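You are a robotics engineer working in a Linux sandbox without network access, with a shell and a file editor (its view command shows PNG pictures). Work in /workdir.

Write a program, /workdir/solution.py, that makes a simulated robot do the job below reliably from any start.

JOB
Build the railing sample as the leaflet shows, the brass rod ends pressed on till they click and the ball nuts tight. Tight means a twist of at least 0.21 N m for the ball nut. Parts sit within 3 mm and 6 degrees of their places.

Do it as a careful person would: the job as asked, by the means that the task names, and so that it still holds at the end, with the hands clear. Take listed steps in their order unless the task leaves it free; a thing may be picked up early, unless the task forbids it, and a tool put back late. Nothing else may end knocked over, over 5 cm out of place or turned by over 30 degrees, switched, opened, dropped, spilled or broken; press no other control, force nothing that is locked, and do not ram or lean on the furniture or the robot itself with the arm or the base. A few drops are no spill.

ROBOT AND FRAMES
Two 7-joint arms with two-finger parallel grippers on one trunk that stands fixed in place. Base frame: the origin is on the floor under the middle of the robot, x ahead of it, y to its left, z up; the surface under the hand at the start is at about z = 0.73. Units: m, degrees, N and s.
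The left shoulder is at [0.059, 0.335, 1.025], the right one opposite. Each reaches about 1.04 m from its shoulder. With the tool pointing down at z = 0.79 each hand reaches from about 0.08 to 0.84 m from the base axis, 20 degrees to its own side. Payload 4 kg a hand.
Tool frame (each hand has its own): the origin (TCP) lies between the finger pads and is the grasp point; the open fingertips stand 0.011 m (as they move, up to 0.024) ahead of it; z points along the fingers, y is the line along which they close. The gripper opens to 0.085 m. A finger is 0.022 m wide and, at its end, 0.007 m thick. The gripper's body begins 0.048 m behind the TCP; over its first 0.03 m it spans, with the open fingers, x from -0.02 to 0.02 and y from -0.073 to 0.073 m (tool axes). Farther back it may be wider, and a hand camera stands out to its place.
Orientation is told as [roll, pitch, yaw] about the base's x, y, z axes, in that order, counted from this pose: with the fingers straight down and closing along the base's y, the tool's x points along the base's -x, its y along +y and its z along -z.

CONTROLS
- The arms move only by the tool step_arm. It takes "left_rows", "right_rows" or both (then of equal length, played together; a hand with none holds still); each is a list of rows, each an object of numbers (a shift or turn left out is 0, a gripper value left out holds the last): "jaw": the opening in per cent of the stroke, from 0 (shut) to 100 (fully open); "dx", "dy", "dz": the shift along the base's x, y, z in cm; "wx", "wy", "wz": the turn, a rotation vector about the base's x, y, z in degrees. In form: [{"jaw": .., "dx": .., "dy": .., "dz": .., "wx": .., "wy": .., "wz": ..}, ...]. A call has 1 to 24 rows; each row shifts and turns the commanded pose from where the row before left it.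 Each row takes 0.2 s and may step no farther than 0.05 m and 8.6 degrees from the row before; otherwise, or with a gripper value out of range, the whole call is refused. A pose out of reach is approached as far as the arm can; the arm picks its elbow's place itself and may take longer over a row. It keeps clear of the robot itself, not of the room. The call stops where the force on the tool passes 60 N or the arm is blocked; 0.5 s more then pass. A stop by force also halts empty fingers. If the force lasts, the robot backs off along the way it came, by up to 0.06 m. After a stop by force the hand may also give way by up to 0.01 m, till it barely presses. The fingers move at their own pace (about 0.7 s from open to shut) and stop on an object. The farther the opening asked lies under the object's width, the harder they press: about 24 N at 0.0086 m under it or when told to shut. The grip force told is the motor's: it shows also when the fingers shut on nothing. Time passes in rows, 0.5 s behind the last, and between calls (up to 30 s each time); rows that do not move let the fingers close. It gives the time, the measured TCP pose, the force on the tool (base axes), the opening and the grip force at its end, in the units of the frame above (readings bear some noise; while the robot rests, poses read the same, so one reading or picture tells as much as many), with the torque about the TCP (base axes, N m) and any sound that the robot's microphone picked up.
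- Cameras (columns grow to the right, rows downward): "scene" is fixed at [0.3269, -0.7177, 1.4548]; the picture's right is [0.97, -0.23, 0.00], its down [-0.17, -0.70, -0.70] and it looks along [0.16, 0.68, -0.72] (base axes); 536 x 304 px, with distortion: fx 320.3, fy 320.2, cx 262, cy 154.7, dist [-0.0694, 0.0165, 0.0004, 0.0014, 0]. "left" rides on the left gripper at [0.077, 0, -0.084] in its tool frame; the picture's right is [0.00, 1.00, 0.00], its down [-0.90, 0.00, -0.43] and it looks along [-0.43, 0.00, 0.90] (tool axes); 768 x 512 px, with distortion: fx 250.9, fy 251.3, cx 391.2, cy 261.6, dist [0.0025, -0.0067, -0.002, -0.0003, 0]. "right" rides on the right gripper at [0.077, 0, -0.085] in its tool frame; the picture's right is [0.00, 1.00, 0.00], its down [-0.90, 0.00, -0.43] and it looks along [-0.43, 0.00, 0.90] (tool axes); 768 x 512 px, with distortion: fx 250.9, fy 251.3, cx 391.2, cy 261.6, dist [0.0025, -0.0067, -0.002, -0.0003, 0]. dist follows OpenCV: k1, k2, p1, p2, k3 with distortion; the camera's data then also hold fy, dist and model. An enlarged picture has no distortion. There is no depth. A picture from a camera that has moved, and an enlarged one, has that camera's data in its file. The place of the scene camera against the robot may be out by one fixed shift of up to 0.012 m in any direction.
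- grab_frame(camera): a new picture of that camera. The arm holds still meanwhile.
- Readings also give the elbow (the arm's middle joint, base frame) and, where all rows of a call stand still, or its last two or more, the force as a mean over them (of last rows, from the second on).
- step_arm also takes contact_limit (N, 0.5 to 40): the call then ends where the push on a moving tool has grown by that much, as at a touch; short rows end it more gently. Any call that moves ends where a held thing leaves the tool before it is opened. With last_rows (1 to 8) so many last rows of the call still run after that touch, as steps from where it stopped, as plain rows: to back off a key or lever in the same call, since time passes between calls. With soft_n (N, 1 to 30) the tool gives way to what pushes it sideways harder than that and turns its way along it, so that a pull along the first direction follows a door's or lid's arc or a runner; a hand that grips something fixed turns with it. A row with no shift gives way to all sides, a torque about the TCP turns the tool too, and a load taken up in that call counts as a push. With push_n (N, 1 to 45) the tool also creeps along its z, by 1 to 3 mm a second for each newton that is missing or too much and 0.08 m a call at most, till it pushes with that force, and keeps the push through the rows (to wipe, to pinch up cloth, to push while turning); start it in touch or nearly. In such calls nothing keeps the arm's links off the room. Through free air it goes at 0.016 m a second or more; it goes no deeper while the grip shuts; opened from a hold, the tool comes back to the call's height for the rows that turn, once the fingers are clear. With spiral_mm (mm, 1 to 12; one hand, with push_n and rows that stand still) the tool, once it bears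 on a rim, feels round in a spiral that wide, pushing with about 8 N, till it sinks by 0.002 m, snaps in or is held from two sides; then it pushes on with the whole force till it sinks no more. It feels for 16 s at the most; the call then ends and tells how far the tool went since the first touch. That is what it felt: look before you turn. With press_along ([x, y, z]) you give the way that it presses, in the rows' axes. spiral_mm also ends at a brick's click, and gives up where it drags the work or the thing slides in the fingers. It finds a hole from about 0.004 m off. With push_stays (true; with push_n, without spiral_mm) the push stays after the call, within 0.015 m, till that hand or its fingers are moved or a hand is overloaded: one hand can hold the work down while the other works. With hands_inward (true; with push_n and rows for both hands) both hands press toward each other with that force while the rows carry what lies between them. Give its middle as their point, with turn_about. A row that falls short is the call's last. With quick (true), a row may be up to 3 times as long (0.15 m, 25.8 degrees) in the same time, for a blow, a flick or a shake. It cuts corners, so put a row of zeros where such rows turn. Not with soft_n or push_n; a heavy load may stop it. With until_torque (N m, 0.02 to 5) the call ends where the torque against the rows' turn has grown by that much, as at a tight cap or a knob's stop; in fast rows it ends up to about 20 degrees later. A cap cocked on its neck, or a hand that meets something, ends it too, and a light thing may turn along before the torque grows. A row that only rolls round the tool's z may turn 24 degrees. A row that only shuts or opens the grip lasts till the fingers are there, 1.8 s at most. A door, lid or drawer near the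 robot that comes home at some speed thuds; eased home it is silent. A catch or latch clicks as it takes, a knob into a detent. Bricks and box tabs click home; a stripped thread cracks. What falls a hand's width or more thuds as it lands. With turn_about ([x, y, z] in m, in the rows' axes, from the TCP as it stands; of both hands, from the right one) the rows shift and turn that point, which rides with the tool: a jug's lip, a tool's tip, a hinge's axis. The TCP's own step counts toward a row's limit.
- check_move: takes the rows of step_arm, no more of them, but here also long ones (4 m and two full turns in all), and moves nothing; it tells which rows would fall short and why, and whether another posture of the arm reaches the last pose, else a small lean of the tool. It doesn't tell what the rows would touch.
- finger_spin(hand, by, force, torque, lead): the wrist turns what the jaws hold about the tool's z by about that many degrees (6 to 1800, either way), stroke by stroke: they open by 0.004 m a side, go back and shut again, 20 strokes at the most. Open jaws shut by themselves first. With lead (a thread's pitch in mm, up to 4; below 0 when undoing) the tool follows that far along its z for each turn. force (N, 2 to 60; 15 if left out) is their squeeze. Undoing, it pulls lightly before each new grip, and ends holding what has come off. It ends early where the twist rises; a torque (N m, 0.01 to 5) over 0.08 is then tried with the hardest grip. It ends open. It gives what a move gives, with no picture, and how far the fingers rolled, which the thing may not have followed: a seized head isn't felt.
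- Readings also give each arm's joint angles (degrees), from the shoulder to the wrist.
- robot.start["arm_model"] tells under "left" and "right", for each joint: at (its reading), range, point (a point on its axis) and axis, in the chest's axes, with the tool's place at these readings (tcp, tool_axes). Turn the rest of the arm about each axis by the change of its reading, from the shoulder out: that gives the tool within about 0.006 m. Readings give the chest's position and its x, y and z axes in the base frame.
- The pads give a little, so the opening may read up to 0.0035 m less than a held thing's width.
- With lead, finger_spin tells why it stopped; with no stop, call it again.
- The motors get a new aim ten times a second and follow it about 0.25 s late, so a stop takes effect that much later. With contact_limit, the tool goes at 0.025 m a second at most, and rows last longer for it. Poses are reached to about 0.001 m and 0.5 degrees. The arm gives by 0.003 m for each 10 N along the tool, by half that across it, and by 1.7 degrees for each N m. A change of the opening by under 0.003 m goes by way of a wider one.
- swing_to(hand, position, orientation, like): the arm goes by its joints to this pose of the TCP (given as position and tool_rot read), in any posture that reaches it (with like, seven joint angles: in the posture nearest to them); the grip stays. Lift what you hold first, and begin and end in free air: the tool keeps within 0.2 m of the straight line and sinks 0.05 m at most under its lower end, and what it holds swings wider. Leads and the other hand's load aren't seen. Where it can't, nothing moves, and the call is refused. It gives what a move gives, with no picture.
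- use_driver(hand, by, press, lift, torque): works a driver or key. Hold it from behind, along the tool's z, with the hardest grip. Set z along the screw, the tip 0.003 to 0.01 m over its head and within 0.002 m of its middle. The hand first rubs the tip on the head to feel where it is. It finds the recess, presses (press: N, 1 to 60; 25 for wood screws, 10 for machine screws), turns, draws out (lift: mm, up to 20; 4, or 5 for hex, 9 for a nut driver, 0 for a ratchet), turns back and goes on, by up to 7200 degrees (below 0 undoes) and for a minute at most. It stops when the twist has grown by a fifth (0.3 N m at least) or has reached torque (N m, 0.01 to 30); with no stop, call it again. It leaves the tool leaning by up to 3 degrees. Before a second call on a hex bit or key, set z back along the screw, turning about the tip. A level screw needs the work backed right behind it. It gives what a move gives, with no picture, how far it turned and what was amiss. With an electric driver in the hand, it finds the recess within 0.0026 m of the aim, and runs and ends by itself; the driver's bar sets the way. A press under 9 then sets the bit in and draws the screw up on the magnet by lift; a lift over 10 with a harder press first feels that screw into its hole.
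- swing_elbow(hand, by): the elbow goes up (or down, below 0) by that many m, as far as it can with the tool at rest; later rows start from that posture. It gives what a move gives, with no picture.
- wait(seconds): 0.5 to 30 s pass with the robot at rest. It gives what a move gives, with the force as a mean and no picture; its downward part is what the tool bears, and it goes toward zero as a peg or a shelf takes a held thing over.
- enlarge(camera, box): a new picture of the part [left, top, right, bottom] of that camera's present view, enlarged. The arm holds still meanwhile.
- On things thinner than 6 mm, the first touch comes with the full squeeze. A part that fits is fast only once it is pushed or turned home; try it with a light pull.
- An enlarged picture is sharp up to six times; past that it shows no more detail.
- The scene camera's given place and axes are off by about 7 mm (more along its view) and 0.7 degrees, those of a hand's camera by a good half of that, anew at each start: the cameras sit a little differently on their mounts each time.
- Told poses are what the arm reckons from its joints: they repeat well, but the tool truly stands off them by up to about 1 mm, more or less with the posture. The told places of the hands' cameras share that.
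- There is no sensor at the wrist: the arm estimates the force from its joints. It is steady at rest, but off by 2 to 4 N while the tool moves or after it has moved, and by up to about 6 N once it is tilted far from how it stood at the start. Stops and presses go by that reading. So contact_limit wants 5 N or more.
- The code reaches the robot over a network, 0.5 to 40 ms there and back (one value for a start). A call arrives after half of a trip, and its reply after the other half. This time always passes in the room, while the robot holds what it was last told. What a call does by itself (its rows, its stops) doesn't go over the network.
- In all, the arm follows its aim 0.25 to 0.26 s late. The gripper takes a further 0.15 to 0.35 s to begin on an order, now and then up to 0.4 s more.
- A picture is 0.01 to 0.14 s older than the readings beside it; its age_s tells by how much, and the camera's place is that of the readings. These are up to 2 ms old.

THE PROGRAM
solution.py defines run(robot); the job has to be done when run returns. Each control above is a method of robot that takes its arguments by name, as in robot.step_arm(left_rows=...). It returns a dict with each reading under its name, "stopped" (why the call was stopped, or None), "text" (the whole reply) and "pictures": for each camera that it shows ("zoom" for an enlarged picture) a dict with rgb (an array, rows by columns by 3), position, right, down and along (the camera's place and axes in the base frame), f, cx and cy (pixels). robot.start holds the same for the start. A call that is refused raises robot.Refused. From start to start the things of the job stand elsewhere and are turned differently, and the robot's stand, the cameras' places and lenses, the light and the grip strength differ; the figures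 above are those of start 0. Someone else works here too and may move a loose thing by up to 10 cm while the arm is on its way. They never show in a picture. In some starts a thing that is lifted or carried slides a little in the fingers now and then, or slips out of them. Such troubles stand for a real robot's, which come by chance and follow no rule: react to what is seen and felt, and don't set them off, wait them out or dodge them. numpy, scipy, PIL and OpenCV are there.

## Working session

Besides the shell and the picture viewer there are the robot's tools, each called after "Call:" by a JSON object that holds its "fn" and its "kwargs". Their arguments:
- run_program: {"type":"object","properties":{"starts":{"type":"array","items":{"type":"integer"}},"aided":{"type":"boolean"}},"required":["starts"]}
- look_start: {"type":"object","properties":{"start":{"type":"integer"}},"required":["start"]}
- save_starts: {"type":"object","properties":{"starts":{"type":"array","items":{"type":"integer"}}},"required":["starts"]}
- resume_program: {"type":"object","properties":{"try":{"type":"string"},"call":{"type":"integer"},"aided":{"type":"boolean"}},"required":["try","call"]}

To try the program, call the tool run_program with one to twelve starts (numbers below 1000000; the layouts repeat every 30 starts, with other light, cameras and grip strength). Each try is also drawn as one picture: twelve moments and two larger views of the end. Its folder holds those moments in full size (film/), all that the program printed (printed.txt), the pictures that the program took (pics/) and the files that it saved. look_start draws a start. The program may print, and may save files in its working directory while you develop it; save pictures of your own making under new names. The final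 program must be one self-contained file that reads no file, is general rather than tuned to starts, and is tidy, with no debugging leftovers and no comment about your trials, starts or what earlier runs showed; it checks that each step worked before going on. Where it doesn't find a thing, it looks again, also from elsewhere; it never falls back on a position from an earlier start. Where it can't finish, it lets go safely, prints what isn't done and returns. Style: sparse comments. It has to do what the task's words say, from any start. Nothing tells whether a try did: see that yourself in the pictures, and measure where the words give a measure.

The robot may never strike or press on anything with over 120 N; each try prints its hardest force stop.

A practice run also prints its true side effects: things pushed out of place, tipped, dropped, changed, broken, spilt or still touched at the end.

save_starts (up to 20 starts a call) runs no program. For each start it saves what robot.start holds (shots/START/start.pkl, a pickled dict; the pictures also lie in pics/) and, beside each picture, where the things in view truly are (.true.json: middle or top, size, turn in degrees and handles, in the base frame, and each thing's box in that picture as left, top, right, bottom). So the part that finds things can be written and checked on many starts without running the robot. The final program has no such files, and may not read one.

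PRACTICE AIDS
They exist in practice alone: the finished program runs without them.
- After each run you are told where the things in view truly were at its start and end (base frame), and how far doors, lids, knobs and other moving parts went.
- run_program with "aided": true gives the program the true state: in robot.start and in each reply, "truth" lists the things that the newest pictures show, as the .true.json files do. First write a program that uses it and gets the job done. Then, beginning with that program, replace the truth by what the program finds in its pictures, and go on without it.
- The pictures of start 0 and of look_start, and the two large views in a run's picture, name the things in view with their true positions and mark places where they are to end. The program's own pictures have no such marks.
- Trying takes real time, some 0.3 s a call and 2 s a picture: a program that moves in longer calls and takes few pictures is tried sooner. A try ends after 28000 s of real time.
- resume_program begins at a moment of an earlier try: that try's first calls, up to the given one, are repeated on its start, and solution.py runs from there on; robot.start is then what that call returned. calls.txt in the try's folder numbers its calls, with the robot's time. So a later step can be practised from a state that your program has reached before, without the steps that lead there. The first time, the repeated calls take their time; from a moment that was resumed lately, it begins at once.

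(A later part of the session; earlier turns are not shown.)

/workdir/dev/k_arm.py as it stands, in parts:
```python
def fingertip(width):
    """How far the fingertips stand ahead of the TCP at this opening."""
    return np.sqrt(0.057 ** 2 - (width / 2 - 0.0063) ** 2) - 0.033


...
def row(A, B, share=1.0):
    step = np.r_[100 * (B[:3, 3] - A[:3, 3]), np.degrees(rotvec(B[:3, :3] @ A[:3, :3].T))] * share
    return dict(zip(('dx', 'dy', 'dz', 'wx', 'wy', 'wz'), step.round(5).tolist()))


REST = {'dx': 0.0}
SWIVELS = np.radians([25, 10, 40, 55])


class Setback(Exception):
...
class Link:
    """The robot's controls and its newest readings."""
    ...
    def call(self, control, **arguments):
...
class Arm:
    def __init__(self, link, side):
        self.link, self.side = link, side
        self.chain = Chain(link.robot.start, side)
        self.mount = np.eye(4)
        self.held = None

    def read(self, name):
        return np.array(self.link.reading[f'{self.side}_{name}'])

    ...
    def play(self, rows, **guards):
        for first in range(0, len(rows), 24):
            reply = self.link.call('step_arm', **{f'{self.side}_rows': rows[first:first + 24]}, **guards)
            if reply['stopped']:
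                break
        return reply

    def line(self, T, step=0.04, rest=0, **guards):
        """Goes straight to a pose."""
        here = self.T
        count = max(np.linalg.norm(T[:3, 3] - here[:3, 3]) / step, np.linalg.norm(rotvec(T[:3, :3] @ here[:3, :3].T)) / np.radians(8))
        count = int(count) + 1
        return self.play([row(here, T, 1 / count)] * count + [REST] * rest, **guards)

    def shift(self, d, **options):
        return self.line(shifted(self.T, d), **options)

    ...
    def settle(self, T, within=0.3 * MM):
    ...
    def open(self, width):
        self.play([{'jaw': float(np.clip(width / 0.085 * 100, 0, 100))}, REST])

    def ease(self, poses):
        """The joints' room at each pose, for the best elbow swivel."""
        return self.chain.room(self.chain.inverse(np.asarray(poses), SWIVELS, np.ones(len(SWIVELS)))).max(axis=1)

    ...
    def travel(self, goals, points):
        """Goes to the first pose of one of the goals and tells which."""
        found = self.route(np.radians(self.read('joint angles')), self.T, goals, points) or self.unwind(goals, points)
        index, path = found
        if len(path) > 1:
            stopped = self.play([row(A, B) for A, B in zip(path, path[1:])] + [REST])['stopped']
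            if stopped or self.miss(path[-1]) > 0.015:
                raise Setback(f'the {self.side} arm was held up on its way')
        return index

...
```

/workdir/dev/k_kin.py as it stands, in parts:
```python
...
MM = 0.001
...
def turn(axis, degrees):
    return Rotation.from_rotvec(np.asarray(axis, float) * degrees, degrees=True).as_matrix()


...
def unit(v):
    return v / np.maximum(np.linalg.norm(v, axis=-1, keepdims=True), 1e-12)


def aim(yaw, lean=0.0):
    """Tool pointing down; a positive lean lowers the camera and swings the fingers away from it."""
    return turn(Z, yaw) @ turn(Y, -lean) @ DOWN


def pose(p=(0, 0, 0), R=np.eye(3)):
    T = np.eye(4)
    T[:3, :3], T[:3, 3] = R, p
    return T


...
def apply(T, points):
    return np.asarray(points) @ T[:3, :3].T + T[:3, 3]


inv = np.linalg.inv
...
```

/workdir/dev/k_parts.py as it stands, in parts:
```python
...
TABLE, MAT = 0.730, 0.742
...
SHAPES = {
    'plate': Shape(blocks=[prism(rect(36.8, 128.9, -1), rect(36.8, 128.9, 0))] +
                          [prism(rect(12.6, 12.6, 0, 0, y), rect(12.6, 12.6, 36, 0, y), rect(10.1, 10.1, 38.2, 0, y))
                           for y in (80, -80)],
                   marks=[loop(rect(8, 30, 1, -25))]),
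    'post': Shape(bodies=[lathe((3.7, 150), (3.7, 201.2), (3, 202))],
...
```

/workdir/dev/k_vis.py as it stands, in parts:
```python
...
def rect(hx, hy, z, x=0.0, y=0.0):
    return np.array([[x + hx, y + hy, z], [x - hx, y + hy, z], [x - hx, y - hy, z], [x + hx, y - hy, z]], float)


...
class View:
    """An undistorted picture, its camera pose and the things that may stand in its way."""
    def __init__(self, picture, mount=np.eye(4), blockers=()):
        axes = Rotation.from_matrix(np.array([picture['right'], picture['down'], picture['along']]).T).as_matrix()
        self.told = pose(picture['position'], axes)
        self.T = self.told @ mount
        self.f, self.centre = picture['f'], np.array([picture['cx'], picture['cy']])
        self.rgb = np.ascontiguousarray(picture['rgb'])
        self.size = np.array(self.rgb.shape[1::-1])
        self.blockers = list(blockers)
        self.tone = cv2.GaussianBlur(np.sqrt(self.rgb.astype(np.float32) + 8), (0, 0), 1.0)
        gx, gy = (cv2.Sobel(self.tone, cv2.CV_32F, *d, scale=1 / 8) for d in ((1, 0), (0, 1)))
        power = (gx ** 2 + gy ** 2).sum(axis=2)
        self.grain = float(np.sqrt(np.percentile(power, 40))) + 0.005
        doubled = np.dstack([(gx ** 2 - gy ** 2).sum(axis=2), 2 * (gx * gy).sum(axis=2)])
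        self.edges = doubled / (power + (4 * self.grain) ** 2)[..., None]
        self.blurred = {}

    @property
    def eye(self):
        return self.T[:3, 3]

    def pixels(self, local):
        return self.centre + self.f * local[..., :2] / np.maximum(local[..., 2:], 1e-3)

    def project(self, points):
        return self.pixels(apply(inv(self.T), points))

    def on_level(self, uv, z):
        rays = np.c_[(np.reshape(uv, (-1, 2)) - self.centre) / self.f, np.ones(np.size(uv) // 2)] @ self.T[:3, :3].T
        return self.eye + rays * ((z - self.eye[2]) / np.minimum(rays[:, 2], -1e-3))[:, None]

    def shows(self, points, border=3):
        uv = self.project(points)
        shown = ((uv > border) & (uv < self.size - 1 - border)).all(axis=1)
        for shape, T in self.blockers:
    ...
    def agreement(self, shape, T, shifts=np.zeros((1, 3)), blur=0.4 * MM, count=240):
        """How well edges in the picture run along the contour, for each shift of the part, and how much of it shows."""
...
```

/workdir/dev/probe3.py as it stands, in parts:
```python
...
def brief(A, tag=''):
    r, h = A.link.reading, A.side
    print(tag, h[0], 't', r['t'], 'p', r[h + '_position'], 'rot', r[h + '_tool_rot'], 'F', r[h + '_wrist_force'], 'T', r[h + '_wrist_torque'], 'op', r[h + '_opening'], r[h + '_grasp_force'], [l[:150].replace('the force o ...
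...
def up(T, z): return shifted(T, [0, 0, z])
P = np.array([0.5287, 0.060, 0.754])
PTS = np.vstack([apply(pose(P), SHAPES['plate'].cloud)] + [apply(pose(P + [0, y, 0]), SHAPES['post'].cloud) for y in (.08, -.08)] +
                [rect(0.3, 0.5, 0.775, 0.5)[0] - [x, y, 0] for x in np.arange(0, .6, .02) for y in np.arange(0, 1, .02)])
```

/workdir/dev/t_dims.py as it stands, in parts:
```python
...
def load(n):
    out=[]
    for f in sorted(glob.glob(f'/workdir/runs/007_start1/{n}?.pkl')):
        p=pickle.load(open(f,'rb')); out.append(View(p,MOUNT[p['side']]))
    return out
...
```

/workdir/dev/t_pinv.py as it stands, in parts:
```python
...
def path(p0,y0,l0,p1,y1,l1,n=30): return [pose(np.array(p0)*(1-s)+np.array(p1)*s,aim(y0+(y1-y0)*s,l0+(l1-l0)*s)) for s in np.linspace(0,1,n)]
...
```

View /workdir/runs/019_start1/film.png

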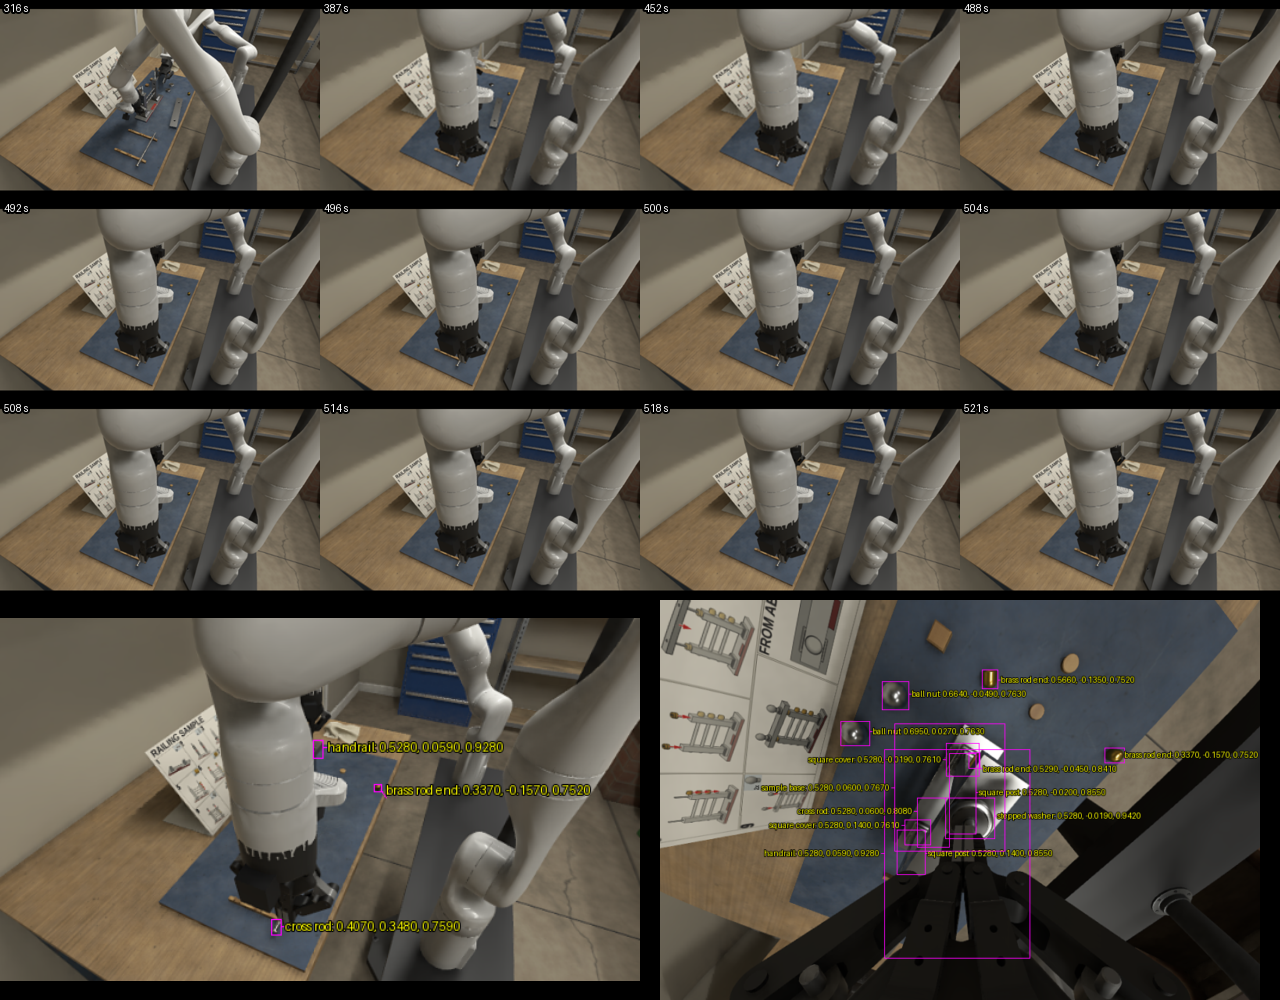

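```bash
cd /workdir/dev
cat > p13.py <<'E'
def run(robot):
    link = Link(robot); L, R = Arm(link, 'left'), Arm(link, 'right')
    def nuts(): return [t for t in robot.grab_frame(camera='right')['truth'] if t['name'] == 'ball nut']
    c = np.array(min(nuts(), key=lambda t: t['centre'][1])['centre']); print(c)
    R.shift([0, 0, .05])
    G = pose([c[0], c[1], .742 + .014 + fingertip(.034)], aim(180))
    R.travel([[up(G, .07), G]], PTS); R.open(.05); R.settle(up(G, .03)); R.line(G, step=0.005, contact_limit=8); R.open(0); brief(R, 'grip')
    R.shift([0, 0, .26]); D = pose([P[0], P[1] - .08, G[2, 3] - .742 + .947], aim(180)); R.line(up(D, .04)); R.settle(up(D, .013))
    R.line(D, step=0.004, contact_limit=8); brief(R, 'down')
    def yaw(): return [(t['yaw'], t['centre'][2]) for t in nuts() if t['centre'][2] > .9]
    print(yaw(), [l for l in link.reading['text'].split('\n') if 'allow' in l])
    def roll(a, dz=0.0):
        n = int(np.ceil(abs(a) / 23)); return [{'wz': -a / n, 'dz': dz / n}] * n
    for k in range(6):
        q7 = R.read('joint angles')[6]
        if k:
            R.play([{'jaw': 50}] + roll(330 * 1.0 * -1) + [{'jaw': 0}])
        a = 330 if k else 165 + q7
        r = R.play(roll(a, -0.125 * a / 360), until_torque=0.25); print(k, r['t'], R.read('joint angles')[6], R.read('position'), R.read('wrist_force'), R.read('wrist_torque'), r['stopped'], yaw())
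        if r['stopped']: break
    for k in range(3):
        r = link.call('finger_spin', hand='right', by=1440, force=15, torque=0.3, lead=1.25); brief(R, 'spin'); print(yaw())
        if 'twist' in r['text']: break
    R.open(0); R.play([REST] * 3); print(R.read('wrist_torque'), yaw(), R.read('tool_rot'))
    out = []
    for k in range(22):
        r = R.play([{'wz': -1.0 if k < 8 else -4.0}, REST, REST, REST]); out.append((float(R.read('tool_rot')[2]), float(R.read('wrist_torque')[2]), yaw()[0][0], *[l for l in r['text'].split('\n') if 'heard' in l]))
    print(out)
E
cat k_kin.py k_vis.py k_parts.py k_arm.py probe3.py p13.py > ../solution.py
```

```text
(no output)
```

Call:
{"fn": "resume_program", "kwargs": {"try": "018_start1", "call": 342, "aided": true}}

```text
start 1: the program ran to its end; ended at 656 s after 82 calls; force stops 0; side effects: rail finial1 is still touched; picture: runs/020_start1/film.png
truly, at the start (base frame, m): square post middle [0.539, -0.325, 0.843], turned 37.0 degrees; square cover middle [0.614, 0.278, 0.749], turned -64.0 degrees; brass neck middle [0.608, -0.025, 0.749], turned -26.0 degrees; stepped washer middle [0.483, -0.14, 0.754], turned -90.0 degrees; square post middle [0.395, -0.261, 0.843], turned -6.0 degrees; square cover middle [0.638, 0.397, 0.749], turned 100.0 degrees; brass neck middle [0.664, 0.098, 0.749], turned 0.0 degrees; stepped washer middle [0.483, -0.21, 0.754], turned -90.0 degrees; handrail middle [0.357, 0.047, 0.752], turned 99.0 degrees; cross rod middle [0.407, 0.348, 0.759], turned 0.0 degrees; cross rod middle [0.467, 0.348, 0.759], turned 0.0 degrees; cross rod middle [0.527, 0.348, 0.759], turned 0.0 degrees; ball nut middle [0.695, 0.027, 0.763], turned -59.0 degrees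; ball nut middle [0.663, -0.056, 0.763], turned -116.0 degrees; brass rod end middle [0.365, -0.311, 0.752], turned -109.0 degrees; brass rod end middle [0.69, -0.17, 0.752], turned -77.0 degrees
truly, at the end (base frame, m): square post middle [0.528, -0.02, 0.855], turned 89.0 degrees; square cover middle [0.528, 0.14, 0.761], turned -90.0 degrees; stepped washer middle [0.528, -0.02, 0.942], turned -96.0 degrees; square post middle [0.529, 0.14, 0.855], turned -90.0 degrees; square cover middle [0.528, -0.019, 0.761], turned 90.0 degrees; stepped washer middle [0.538, 0.161, 0.942], turned -33.0 degrees; handrail middle [0.529, 0.059, 0.928], turned 89.0 degrees; cross rod middle [0.407, 0.348, 0.759], turned 0.0 degrees; cross rod middle [0.529, 0.059, 0.841], turned 0.0 degrees; cross rod middle [0.528, 0.06, 0.808], turned 0.0 degrees; ball nut middle [0.695, 0.027, 0.763], turned -59.0 degrees; ball nut middle [0.528, -0.02, 0.968], turned -146.0 degrees; brass rod end middle [0.528, -0.045, 0.841], turned 0.0 degrees; brass rod end middle [0.566, -0.135, 0.752], turned -157.0 degrees; brass rod end middle [0.337, -0.157, 0.752], turned 100.0 degrees; sample base middle [0.528, 0.06, 0.767], turned -90.0 degrees
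[ 0.664 -0.049  0.763]
grip r t 493.5 p [0.6646, -0.049, 0.7792] rot [0.3, 0.1, -179.9] F [-0.7, 0.9, -4.7] T [-0.08, -0.12, 0.08] op 0.0333 25.7 []
down r t 501.9 p [0.5291, -0.0199, 0.9914] rot [0.1, 0.5, 180.0] F [-0.1, 0.9, -0.2] T [-0.01, -0.02, 0.0] op 0.0326 26.0 ["stopped in row 4 (right hand): the force on the tool changed by as much as was asked; the commanded pose now lies on the row's line, as far along as t"]
[(-113.0, 0.976)] ["right joints allow a turn about the tool's z of: [160.0, -230.0]"]
0 504.5 -137.4 [ 0.5286 -0.0197  0.9912] [-1.7 -2.8 -2.7] [ 0.4  -0.08  0.03] None [(115.0, 0.975)]
1 518.0 -134.2 [ 0.5282 -0.0196  0.989 ] [ 0.5 -0.9 -0.3] [ 0.14  0.23 -0.16] None [(145.0, 0.974)]
2 531.7 -134.1 [ 0.5283 -0.0195  0.9889] [ 0.3 -0.5 -0.6] [ 0.2   0.06 -0.08] None [(176.0, 0.973)]
3 545.2 -138.3 [ 0.5287 -0.0196  0.9869] [0.7 2.7 0.8] [-0.1   0.23 -0.19] None [(-154.0, 0.972)]
4 558.4 -138.1 [ 0.5286 -0.0197  0.9854] [-0.6  1.7  0.3] [-0.26  0.08 -0.09] None [(-124.0, 0.971)]
5 571.6 -137.7 [ 0.5287 -0.0199  0.9834] [-0.7 -0.4 -1.4] [ 0.07 -0.13 -0.28] None [(-93.0, 0.969)]
spin r t 622.3 p [0.5283, -0.02, 0.983] rot [0.5, -0.5, -179.1] F [0.6, -0.2, -1.9] T [0.13, 0.13, -0.02] op 0.0479 0.1 ['fingers rolled: 394.0', 'strokes: 5', 'stopped: the twist at the wrist rose to the torque asked for']
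[(-136.0, 0.968)]
[ 0.15  0.39 -0.07] [(-136.0, 0.968)] [   0.5   -0.5 -179. ]
[(-179.8, 0.01, -137.0), (179.4, 0.07, -137.0), (178.3, 0.15, -137.0), (177.4, 0.14, -138.0), (176.4, 0.23, -138.0), (175.3, 0.11, -138.0), (174.6, 0.19, -139.0), (173.6, 0.12, -139.0), (169.7, 0.12, -141.0), (165.7, 0.16, -144.0), (161.4, 0.15, -144.0), (157.3, 0.04, -144.0), (153.4, -0.05, -144.0), (149.1, -0.02, -144.0), (145.1, -0.11, -144.0), (141.2, -0.1, -144.0), (137.5, 0.23, -145.0), (133.6, 0.13, -145.0), (129.4, 0.19, -145.0), (125.5, 0.31, -146.0), (121.4, 0.14, -146.0), (117.2, 0.2, -146.0)]
```

```bash
cd /workdir; cut -c1-260 runs/020_start1/printed.txt | head -8
```

```text
[ 0.664 -0.049  0.763]
grip r t 493.5 p [0.6646, -0.049, 0.7792] rot [0.3, 0.1, -179.9] F [-0.7, 0.9, -4.7] T [-0.08, -0.12, 0.08] op 0.0333 25.7 []
down r t 501.9 p [0.5291, -0.0199, 0.9914] rot [0.1, 0.5, 180.0] F [-0.1, 0.9, -0.2] T [-0.01, -0.02, 0.0] op 0.0326 26.0 ["stopped in row 4 (right hand): the force on the tool changed by as much as was asked; the commanded pose now lies on the row's line, as 
[(-113.0, 0.976)] ["right joints allow a turn about the tool's z of: [160.0, -230.0]"]
0 504.5 -137.4 [ 0.5286 -0.0197  0.9912] [-1.7 -2.8 -2.7] [ 0.4  -0.08  0.03] None [(115.0, 0.975)]
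1 518.0 -134.2 [ 0.5282 -0.0196  0.989 ] [ 0.5 -0.9 -0.3] [ 0.14  0.23 -0.16] None [(145.0, 0.974)]
2 531.7 -134.1 [ 0.5283 -0.0195  0.9889] [ 0.3 -0.5 -0.6] [ 0.2   0.06 -0.08] None [(176.0, 0.973)]
3 545.2 -138.3 [ 0.5287 -0.0196  0.9869] [0.7 2.7 0.8] [-0.1   0.23 -0.19] None [(-154.0, 0.972)]
```

```bash
cd /workdir/dev; tail -1 ../runs/020_start1/calls.txt
cat > p13.py <<'E'
def run(robot):
    link = Link(robot); L, R = Arm(link, 'left'), Arm(link, 'right')
    def yaw(): return [(t['yaw'], t['centre'][2]) for t in robot.grab_frame(camera='right')['truth'] if t['name'] == 'ball nut' and t['centre'][2] > .9]
    print(yaw())
    R.open(0.05); R.play([{'wz': 20}] * 4)
    for jaw in (0.05, 0, 0.05, 0):
        R.open(jaw); out = []
        for k in range(12):
            R.play([{'wz': -5}] + [REST] * 3); out.append(float(R.read('wrist_torque')[2]))
        print(jaw, out, np.mean(out[2:]).round(3), yaw(), R.read('grasp_force'))
        R.open(0.05); R.play([{'wz': 20}] * 3)
    R.open(0); out = []
    for k in range(16):
        R.play([{'wz': 3}] + [REST] * 3); out.append((float(R.read('wrist_torque')[2]), yaw()[0][0]))
    print('undo', out)
    R.open(0.05); R.play([{'wz': -16}] * 3); out = []
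    for k in range(16):
        R.play([{'wz': 3}] + [REST] * 3); out.append(float(R.read('wrist_torque')[2]))
    print('undo, open', out)
    R.open(0); out = []
    for k in range(20):
        R.play([{'wz': -3}] + [REST] * 3); out.append((float(R.read('wrist_torque')[2]), yaw()[0][0]))
    print('redo', out)
    R.open(0.05); R.play([{'wz': 20}] * 3); out = []
    for k in range(20):
        R.play([{'wz': -3}] + [REST] * 3); out.append(float(R.read('wrist_torque')[2]))
    print('redo, open', out)
E
cat k_kin.py k_vis.py k_parts.py k_arm.py probe3.py p13.py > ../solution.py
```

```text
424 655.9 s grab_frame
```

Call:
{"fn": "resume_program", "kwargs": {"try": "020_start1", "call": 424, "aided": true}}

```text
start 1: the program ran to its end; ended at 849 s after 181 calls; force stops 0; side effects: none; picture: runs/021_start1/film.png
truly, at the start (base frame, m): square post middle [0.539, -0.325, 0.843], turned 37.0 degrees; square cover middle [0.614, 0.278, 0.749], turned -64.0 degrees; brass neck middle [0.608, -0.025, 0.749], turned -26.0 degrees; stepped washer middle [0.483, -0.14, 0.754], turned -90.0 degrees; square post middle [0.395, -0.261, 0.843], turned -6.0 degrees; square cover middle [0.638, 0.397, 0.749], turned 100.0 degrees; brass neck middle [0.664, 0.098, 0.749], turned 0.0 degrees; stepped washer middle [0.483, -0.21, 0.754], turned -90.0 degrees; handrail middle [0.357, 0.047, 0.752], turned 99.0 degrees; cross rod middle [0.407, 0.348, 0.759], turned 0.0 degrees; cross rod middle [0.467, 0.348, 0.759], turned 0.0 degrees; cross rod middle [0.527, 0.348, 0.759], turned 0.0 degrees; ball nut middle [0.695, 0.027, 0.763], turned -59.0 degrees; ball nut middle [0.663, -0.056, 0.763], turned -116.0 degrees; brass rod end middle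 [0.365, -0.311, 0.752], turned -109.0 degrees; brass rod end middle [0.69, -0.17, 0.752], turned -77.0 degrees
truly, at the end (base frame, m): square post middle [0.528, -0.02, 0.855], turned 89.0 degrees; square cover middle [0.528, 0.14, 0.761], turned -90.0 degrees; stepped washer middle [0.528, -0.02, 0.942], turned -96.0 degrees; square post middle [0.529, 0.14, 0.855], turned -90.0 degrees; square cover middle [0.528, -0.019, 0.761], turned 90.0 degrees; stepped washer middle [0.538, 0.161, 0.942], turned -33.0 degrees; handrail middle [0.529, 0.059, 0.928], turned 89.0 degrees; cross rod middle [0.407, 0.348, 0.759], turned 0.0 degrees; cross rod middle [0.529, 0.059, 0.841], turned -1.0 degrees; cross rod middle [0.528, 0.06, 0.808], turned -1.0 degrees; ball nut middle [0.695, 0.027, 0.763], turned -59.0 degrees; ball nut middle [0.528, -0.02, 0.968], turned -150.0 degrees; brass rod end middle [0.528, -0.045, 0.841], turned 0.0 degrees; brass rod end middle [0.566, -0.135, 0.752], turned -157.0 degrees; brass rod end middle [0.337, -0.157, 0.752], turned 100.0 degrees; sample base middle [0.529, 0.06, 0.767], turned -90.0 degrees
[(-151.0, 0.968)]
0.05 [-0.09, -0.15, -0.23, -0.3, -0.36, -0.34, -0.19, -0.09, -0.14, -0.1, -0.17, -0.04] -0.196 [(-151.0, 0.968)] 0.0
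0 [0.12, 0.32, 0.13, 0.13, 0.13, 0.37, 0.41, 0.32, 0.26, 0.09, 0.01, 0.17] 0.202 [(-153.0, 0.968)] 25.8
0.05 [-0.06, -0.06, -0.23, -0.26, -0.22, -0.1, -0.08, 0.02, -0.11, -0.09, 0.04, -0.09] -0.112 [(-153.0, 0.968)] 0.2
0 [0.33, 0.2, 0.12, 0.07, 0.14, 0.15, 0.33, 0.31, 0.41, 0.29, 0.14, 0.14] 0.21 [(-155.0, 0.968)] 25.7
undo [(-0.34, -153.0), (-0.38, -152.0), (-0.39, -152.0), (-0.54, -152.0), (-0.37, -151.0), (-0.34, -151.0), (-0.32, -151.0), (-0.3, -151.0), (-0.33, -151.0), (-0.12, -151.0), (-0.29, -150.0), (-0.36, -150.0), (-0.54, -149.0), (-0.55, -147.0), (-0.53, -143.0), (-0.41, -140.0)]
undo, open [-0.22, -0.25, -0.22, -0.28, -0.4, -0.34, -0.35, -0.08, -0.04, 0.02, 0.08, 0.02, -0.02, -0.21, -0.16, -0.18]
redo [(-0.14, -142.0), (-0.06, -142.0), (0.04, -142.0), (0.21, -144.0), (0.2, -146.0), (0.26, -147.0), (0.18, -147.0), (0.29, -148.0), (0.24, -148.0), (0.24, -148.0), (0.17, -148.0), (0.02, -148.0), (0.01, -148.0), (0.15, -148.0), (0.18, -149.0), (0.24, -149.0), (0.27, -149.0), (0.27, -150.0), (0.23, -150.0), (0.15, -150.0)]
redo, open [-0.16, -0.07, -0.07, -0.03, -0.04, -0.08, -0.03, -0.12, -0.26, -0.2, -0.24, -0.06, 0.0, 0.03, 0.03, -0.18, -0.11, -0.06, -0.06, -0.09]
```

```bash
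cd /workdir; head -3 runs/021_start1/printed.txt
```

```text
[(-151.0, 0.968)]
0.05 [-0.09, -0.15, -0.23, -0.3, -0.36, -0.34, -0.19, -0.09, -0.14, -0.1, -0.17, -0.04] -0.196 [(-151.0, 0.968)] 0.0
0 [0.12, 0.32, 0.13, 0.13, 0.13, 0.37, 0.41, 0.32, 0.26, 0.09, 0.01, 0.17] 0.202 [(-153.0, 0.968)] 25.8
```

```bash
cd /workdir/dev
cat t_cal.py; python3 - <<'E'
import pickle,json,glob
st=pickle.load(open('/workdir/shots/0/start.pkl','rb'))
print([k for k in st]); print({k:v for k,v in st['pictures']['left'].items() if k!='rgb'})
for f in sorted(glob.glob('/workdir/runs/*/pics/*.json'))[-1:]: print(open(f).read()[:600])
for f in sorted(glob.glob('/workdir/shots/*/pics/*.true.json')):
    d=json.load(open(f)); d=d if isinstance(d,list) else d.get('things',d)
    for t in d:
        if any(n in t['name'] for n in ('leaf','board','base','cloth','rag')): print(f[15:30],{k:v for k,v in t.items() if k!='box'})
E
```

```text
exec(open('/workdir/dev/dv.py').read())
def plate(hx=35,hy=125,sp=12.7,H=35,ch=2,cz=2,lx=-25,lhx=8,lhy=30,ly=0,d=75,lz=.4,th=10):
    return Shape(blocks=[prism(rect(sp,sp,0,0,s*d),rect(sp,sp,H-cz,0,s*d),rect(sp-ch,sp-ch,H,0,s*d)) for s in (1,-1)]+[prism(rect(hx,hy,-th),rect(hx,hy,0))],marks=[loop(rect(lhx,lhy,lz,lx,ly))])
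V=[View(pickle.load(open(f'/workdir/runs/006_start1/{side}{k}.pkl','rb'))) for side in ('left','right') for k in list(range(15))+['_z']]
T0=pose([0.528,0.06,0.754])
def model(x): return T0@nudge(x[12:18]),[v.told@nudge(x[6*(i//16):]) for i,v in enumerate(V)]
sig=np.r_[[4*MM]*3,[0.01]*3,[4*MM]*3,[0.01]*3,[5*MM]*3,1e-3,1e-3,0.02]
dims=dict(hx=35,hy=123,sp=12.3,H=35,ch=2.5,cz=3,lx=-24,lhx=7.5,lhy=28,ly=0,d=75,lz=.4,th=10)
x,dims,q=fitdims(V,plate,dims,model,sig,np.array([8,6,5,4,3,3,2,2,1.5,1,1])*MM)
print(x[:3]/MM,np.degrees(x[3:6]),x[6:9]/MM,np.degrees(x[9:12]),x[12:15]/MM,np.degrees(x[15:]),dims,q)
T,C=model(x); S=plate(**dims)
for v,c in zip(V,C):
    y,q=adjust([v],S,lambda y:(pose(y[:3])@T,[c]),np.array([2,2,2])*MM,np.array([2,1,1])*MM); print((y/MM).round(1),round(q,2),end='; ')
ims=[draw(V[k],[(S,T)],apply(T,c)) for k,c in ((7,rect(.035,.035,.01,0,.085)),(15,rect(.035,.05,0,0,-.03)))]
mont(ims,'/workdir/pics/m.png',2,0.9)
['stopped', 'text', 't', 'left_position', 'left_tool_rot', 'left_wrist_force', 'left_wrist_torque', 'left_opening', 'left_grasp_force', 'left_joint angles', 'left_elbow', 'right_position', 'right_tool_rot', 'right_wrist_force', 'right_wrist_torque', 'right_opening', 'right_grasp_force', 'right_joint angles', 'right_elbow', 'chest position', 'chest axes', 'pictures', 'arm_model']
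{'position': array([0.3546, 0.1585, 1.1439]), 'right': array([-6.e-04,  1.e+00,  5.e-04]), 'down': array([9.028e-01, 3.000e-04, 4.302e-01]), 'along': array([ 4.302e-01,  7.000e-04, -9.028e-01]), 'f': 250.9, 'cx': 391.2, 'cy': 261.6, 'fy': 251.3, 'dist': array([ 0.0025, -0.0067, -0.002 , -0.0003,  0.    ]), 'model': 'radial', 'age_s': 0.02}
{"position": [0.605, -0.0172, 1.0671], "right": [0.0044, -0.9999, 0.0156], "down": [-0.9023, 0.0029, 0.4311], "along": [-0.4311, -0.016, -0.9021], "f": 250.9, "cx": 391.2, "cy": 261.6, "fy": 251.3, "dist": [0.0025, -0.0067, -0.002, -0.0003, 0], "model": "radial", "age_s": 0.042}
```

```bash
cd /workdir/dev; python3 - <<'E'
s=open('k_arm.py').read()
s=s.replace('''        self.mount = np.eye(4)
        self.held = None
''','''        self.first = View(link.robot.start['pictures'][side])
        self.camera = inv(self.T) @ self.first.told
        self.mount = np.eye(4)
        self.held = None
''')
s=s.replace("[row(A, B) for A, B in zip(path, path[1:])] + [REST])","[row(A, B) for A, B in zip(path, path[1:])] + [REST] * 2)")
s+='''
    def photo(self, points, blockers=()):
        """An enlarged picture of these points from where the hand is."""
        size = self.first.size
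        uv = np.clip(self.first.pixels(apply(inv(self.T @ self.camera), points)), 0, size)
        half = size * np.clip((np.ptp(uv, axis=0) / size).max(), 1 / 6, 1) / 2
        middle = np.clip((uv.min(axis=0) + uv.max(axis=0)) / 2, half, size - half)
        box = np.r_[middle - half, middle + half].round().astype(int).tolist()
        picture = self.link.call('enlarge', camera=self.side, box=box)['pictures']['zoom']
        return View(picture, self.mount, [(self.hand, self.T), *blockers])

    def viewpoints(self, point, distance, yaws):
        """Tool poses that show the point clear of the fingers, as upright as the reach allows."""
        inward = unit((self.chain.shoulder - point) * [1, 1, 0])
        for slant in (0, 12, -12, 24, 36):
            turns = [turn(np.cross(Z, inward), slant) @ aim(yaw) for yaw in yaws]
            poses = np.array([pose(point - R @ (distance * SIGHT + self.camera[:3, 3]), R) for R in turns])
            easy = self.ease(poses) > 12
            if easy.any():
                return poses[easy]
        return []
'''
s=s.replace("SWIVELS = np.radians([25, 10, 40, 55])\n","SWIVELS = np.radians([25, 10, 40, 55])\nSIGHT = turn(Y, -13) @ Z\n")
open('k_arm.py','w').write(s)
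s=open('k_vis.py').read()
old=s[s.index("        self.tone = cv2.GaussianBlur(np.sqrt"):s.index("    @property\n    def eye")]
s=s.replace(old,'''        self.blurred = {}

    @cached_property
    def tone(self):
        return cv2.GaussianBlur(np.sqrt(self.rgb.astype(np.float32) + 8), (0, 0), 1.0)

    @cached_property
    def edges(self):
        """Edge directions with the angle doubled, so that their sign drops out; length 1 for a clear edge."""
        gx, gy = (cv2.Sobel(self.tone, cv2.CV_32F, *d, scale=1 / 8) for d in ((1, 0), (0, 1)))
        doubled = np.dstack([(gx ** 2 - gy ** 2).sum(axis=2), 2 * (gx * gy).sum(axis=2)])
        return doubled / ((gx ** 2 + gy ** 2).sum(axis=2) + (4 * self.grain) ** 2)[..., None]

    @cached_property
    def grain(self):
        slopes = np.dstack([cv2.Sobel(self.tone, cv2.CV_32F, *d, scale=1 / 8)[::3, ::3] for d in ((1, 0), (0, 1))])
        return float(np.percentile(np.linalg.norm(slopes, axis=2), 40)) + 0.005

''')
open('k_vis.py','w').write(s)
s=open('k_parts.py').read()
s+='''

def grid(*spans):
    """All points of a lattice; each span is (half width, step) or None."""
    axes = [np.arange(-(span[0] // span[1]), span[0] // span[1] + 1) * span[1] if span else [0.0] for span in spans]
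    return np.array(np.meshgrid(*axes, indexing='ij')).reshape(len(spans), -1).T
''' if 'def grid' not in s else ''
open('k_parts.py','w').write(s)
E
cat > p14.py <<'E'
import pickle, time, resource
def run(robot):
    link = Link(robot); arms = [Arm(link, 'left'), Arm(link, 'right')]
    best = None
    for A in arms:
        v = A.first; rgb = v.rgb.astype(float)
        red = (rgb[..., 0] > 1.7 * rgb[..., 1]) & (rgb[..., 0] > 1.6 * rgb[..., 2]) & (rgb[..., 0] > 60) & (rgb[..., 2] > 0.7 * rgb[..., 1])
        n, lab, st, cen = cv2.connectedComponentsWithStats(red.astype(np.uint8))
        g = grid((30, 2), (30, 2), None) * MM
        for i in range(1, n):
            if st[i, 4] < 30: continue
            p = v.on_level(cen[i], 0.754)[0] + [0.025, 0, 0]
            if not (0.2 < p[0] < 0.8 and abs(p[1]) < .5): continue
            s, sh = v.agreement(SHAPES['plate'], pose(p), g, 1.5 * MM)
            if best is None or s.max() * sh > best[0]: best = (s.max() * sh, p + g[s.argmax()])
    P = best[1]; log = []
    ceiling = grid((0.3, 0.02), (0.7, 0.02), None) + [P[0], P[1], 0.95]
    ceiling = np.vstack([ceiling, grid((0.1, 0.02), (0.4, 0.02), None) + [P[0] + .38, P[1], 1.0]])
    def look(A, point, distance, yaws, pts, tag):
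        vp = A.viewpoints(point, distance, yaws)
        if not len(vp): print('no view', tag); return
        try: A.travel([[T] for T in vp], ceiling)
        except Setback as e: print(tag, e); return
        v = A.photo(pts)
        log.append(dict(tag=tag, side=A.side, T=A.T, rgb=v.rgb, told=v.told, f=v.f, centre=v.centre, truth=link.robot.grab_frame(camera='scene')['truth'] if len(log) in (0, 9) else None, t=link.reading['t']))
    for A, B in (arms, arms[::-1]):
        sg = A.chain.outward
        B.travel([[pose([0.28, -sg * 0.56, 1.1], aim(-sg * y))] for y in (60, 90, 120)], ceiling)
        for k, (yaw, d) in enumerate([(0, .38), (90, .34), (180, .38), (270, .34)]):
            look(A, P, d, [sg * yaw], apply(pose(P), SHAPES['plate'].corners * 1.1), f'cal{k}')
        for k, dy in enumerate([0.05, 0.22, 0.39, 0.56] if sg > 0 else [-0.11, -0.28, -0.45, -0.62]):
            c = np.r_[P[:2] + [0.0, dy], MAT]
            look(A, c, 0.42, [sg * 90], rect(0.3, 0.19, MAT, c[0], c[1]), f'sur{k}')
        v = A.photo(apply(A.T, rect(0.015, 0.06, 0.01)))
        log.append(dict(tag='fingers', side=A.side, T=A.T, rgb=v.rgb, told=v.told, f=v.f, centre=v.centre, truth=None, op=float(A.read('opening'))))
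    pickle.dump(dict(P=P, log=log), open('log.pkl', 'wb'))
    print('cpu', round(time.process_time()), 'MB', resource.getrusage(0).ru_maxrss // 1024)
E
cat k_kin.py k_vis.py k_parts.py k_arm.py p14.py > ../solution.py; (for i in 1 2 3 4 5 6; do sleep 20; ps aux | grep -c robot_link; free -m | sed -n 2p; done > /tmp/ps.log 2>&1 &)
```

```text
(no output)
```

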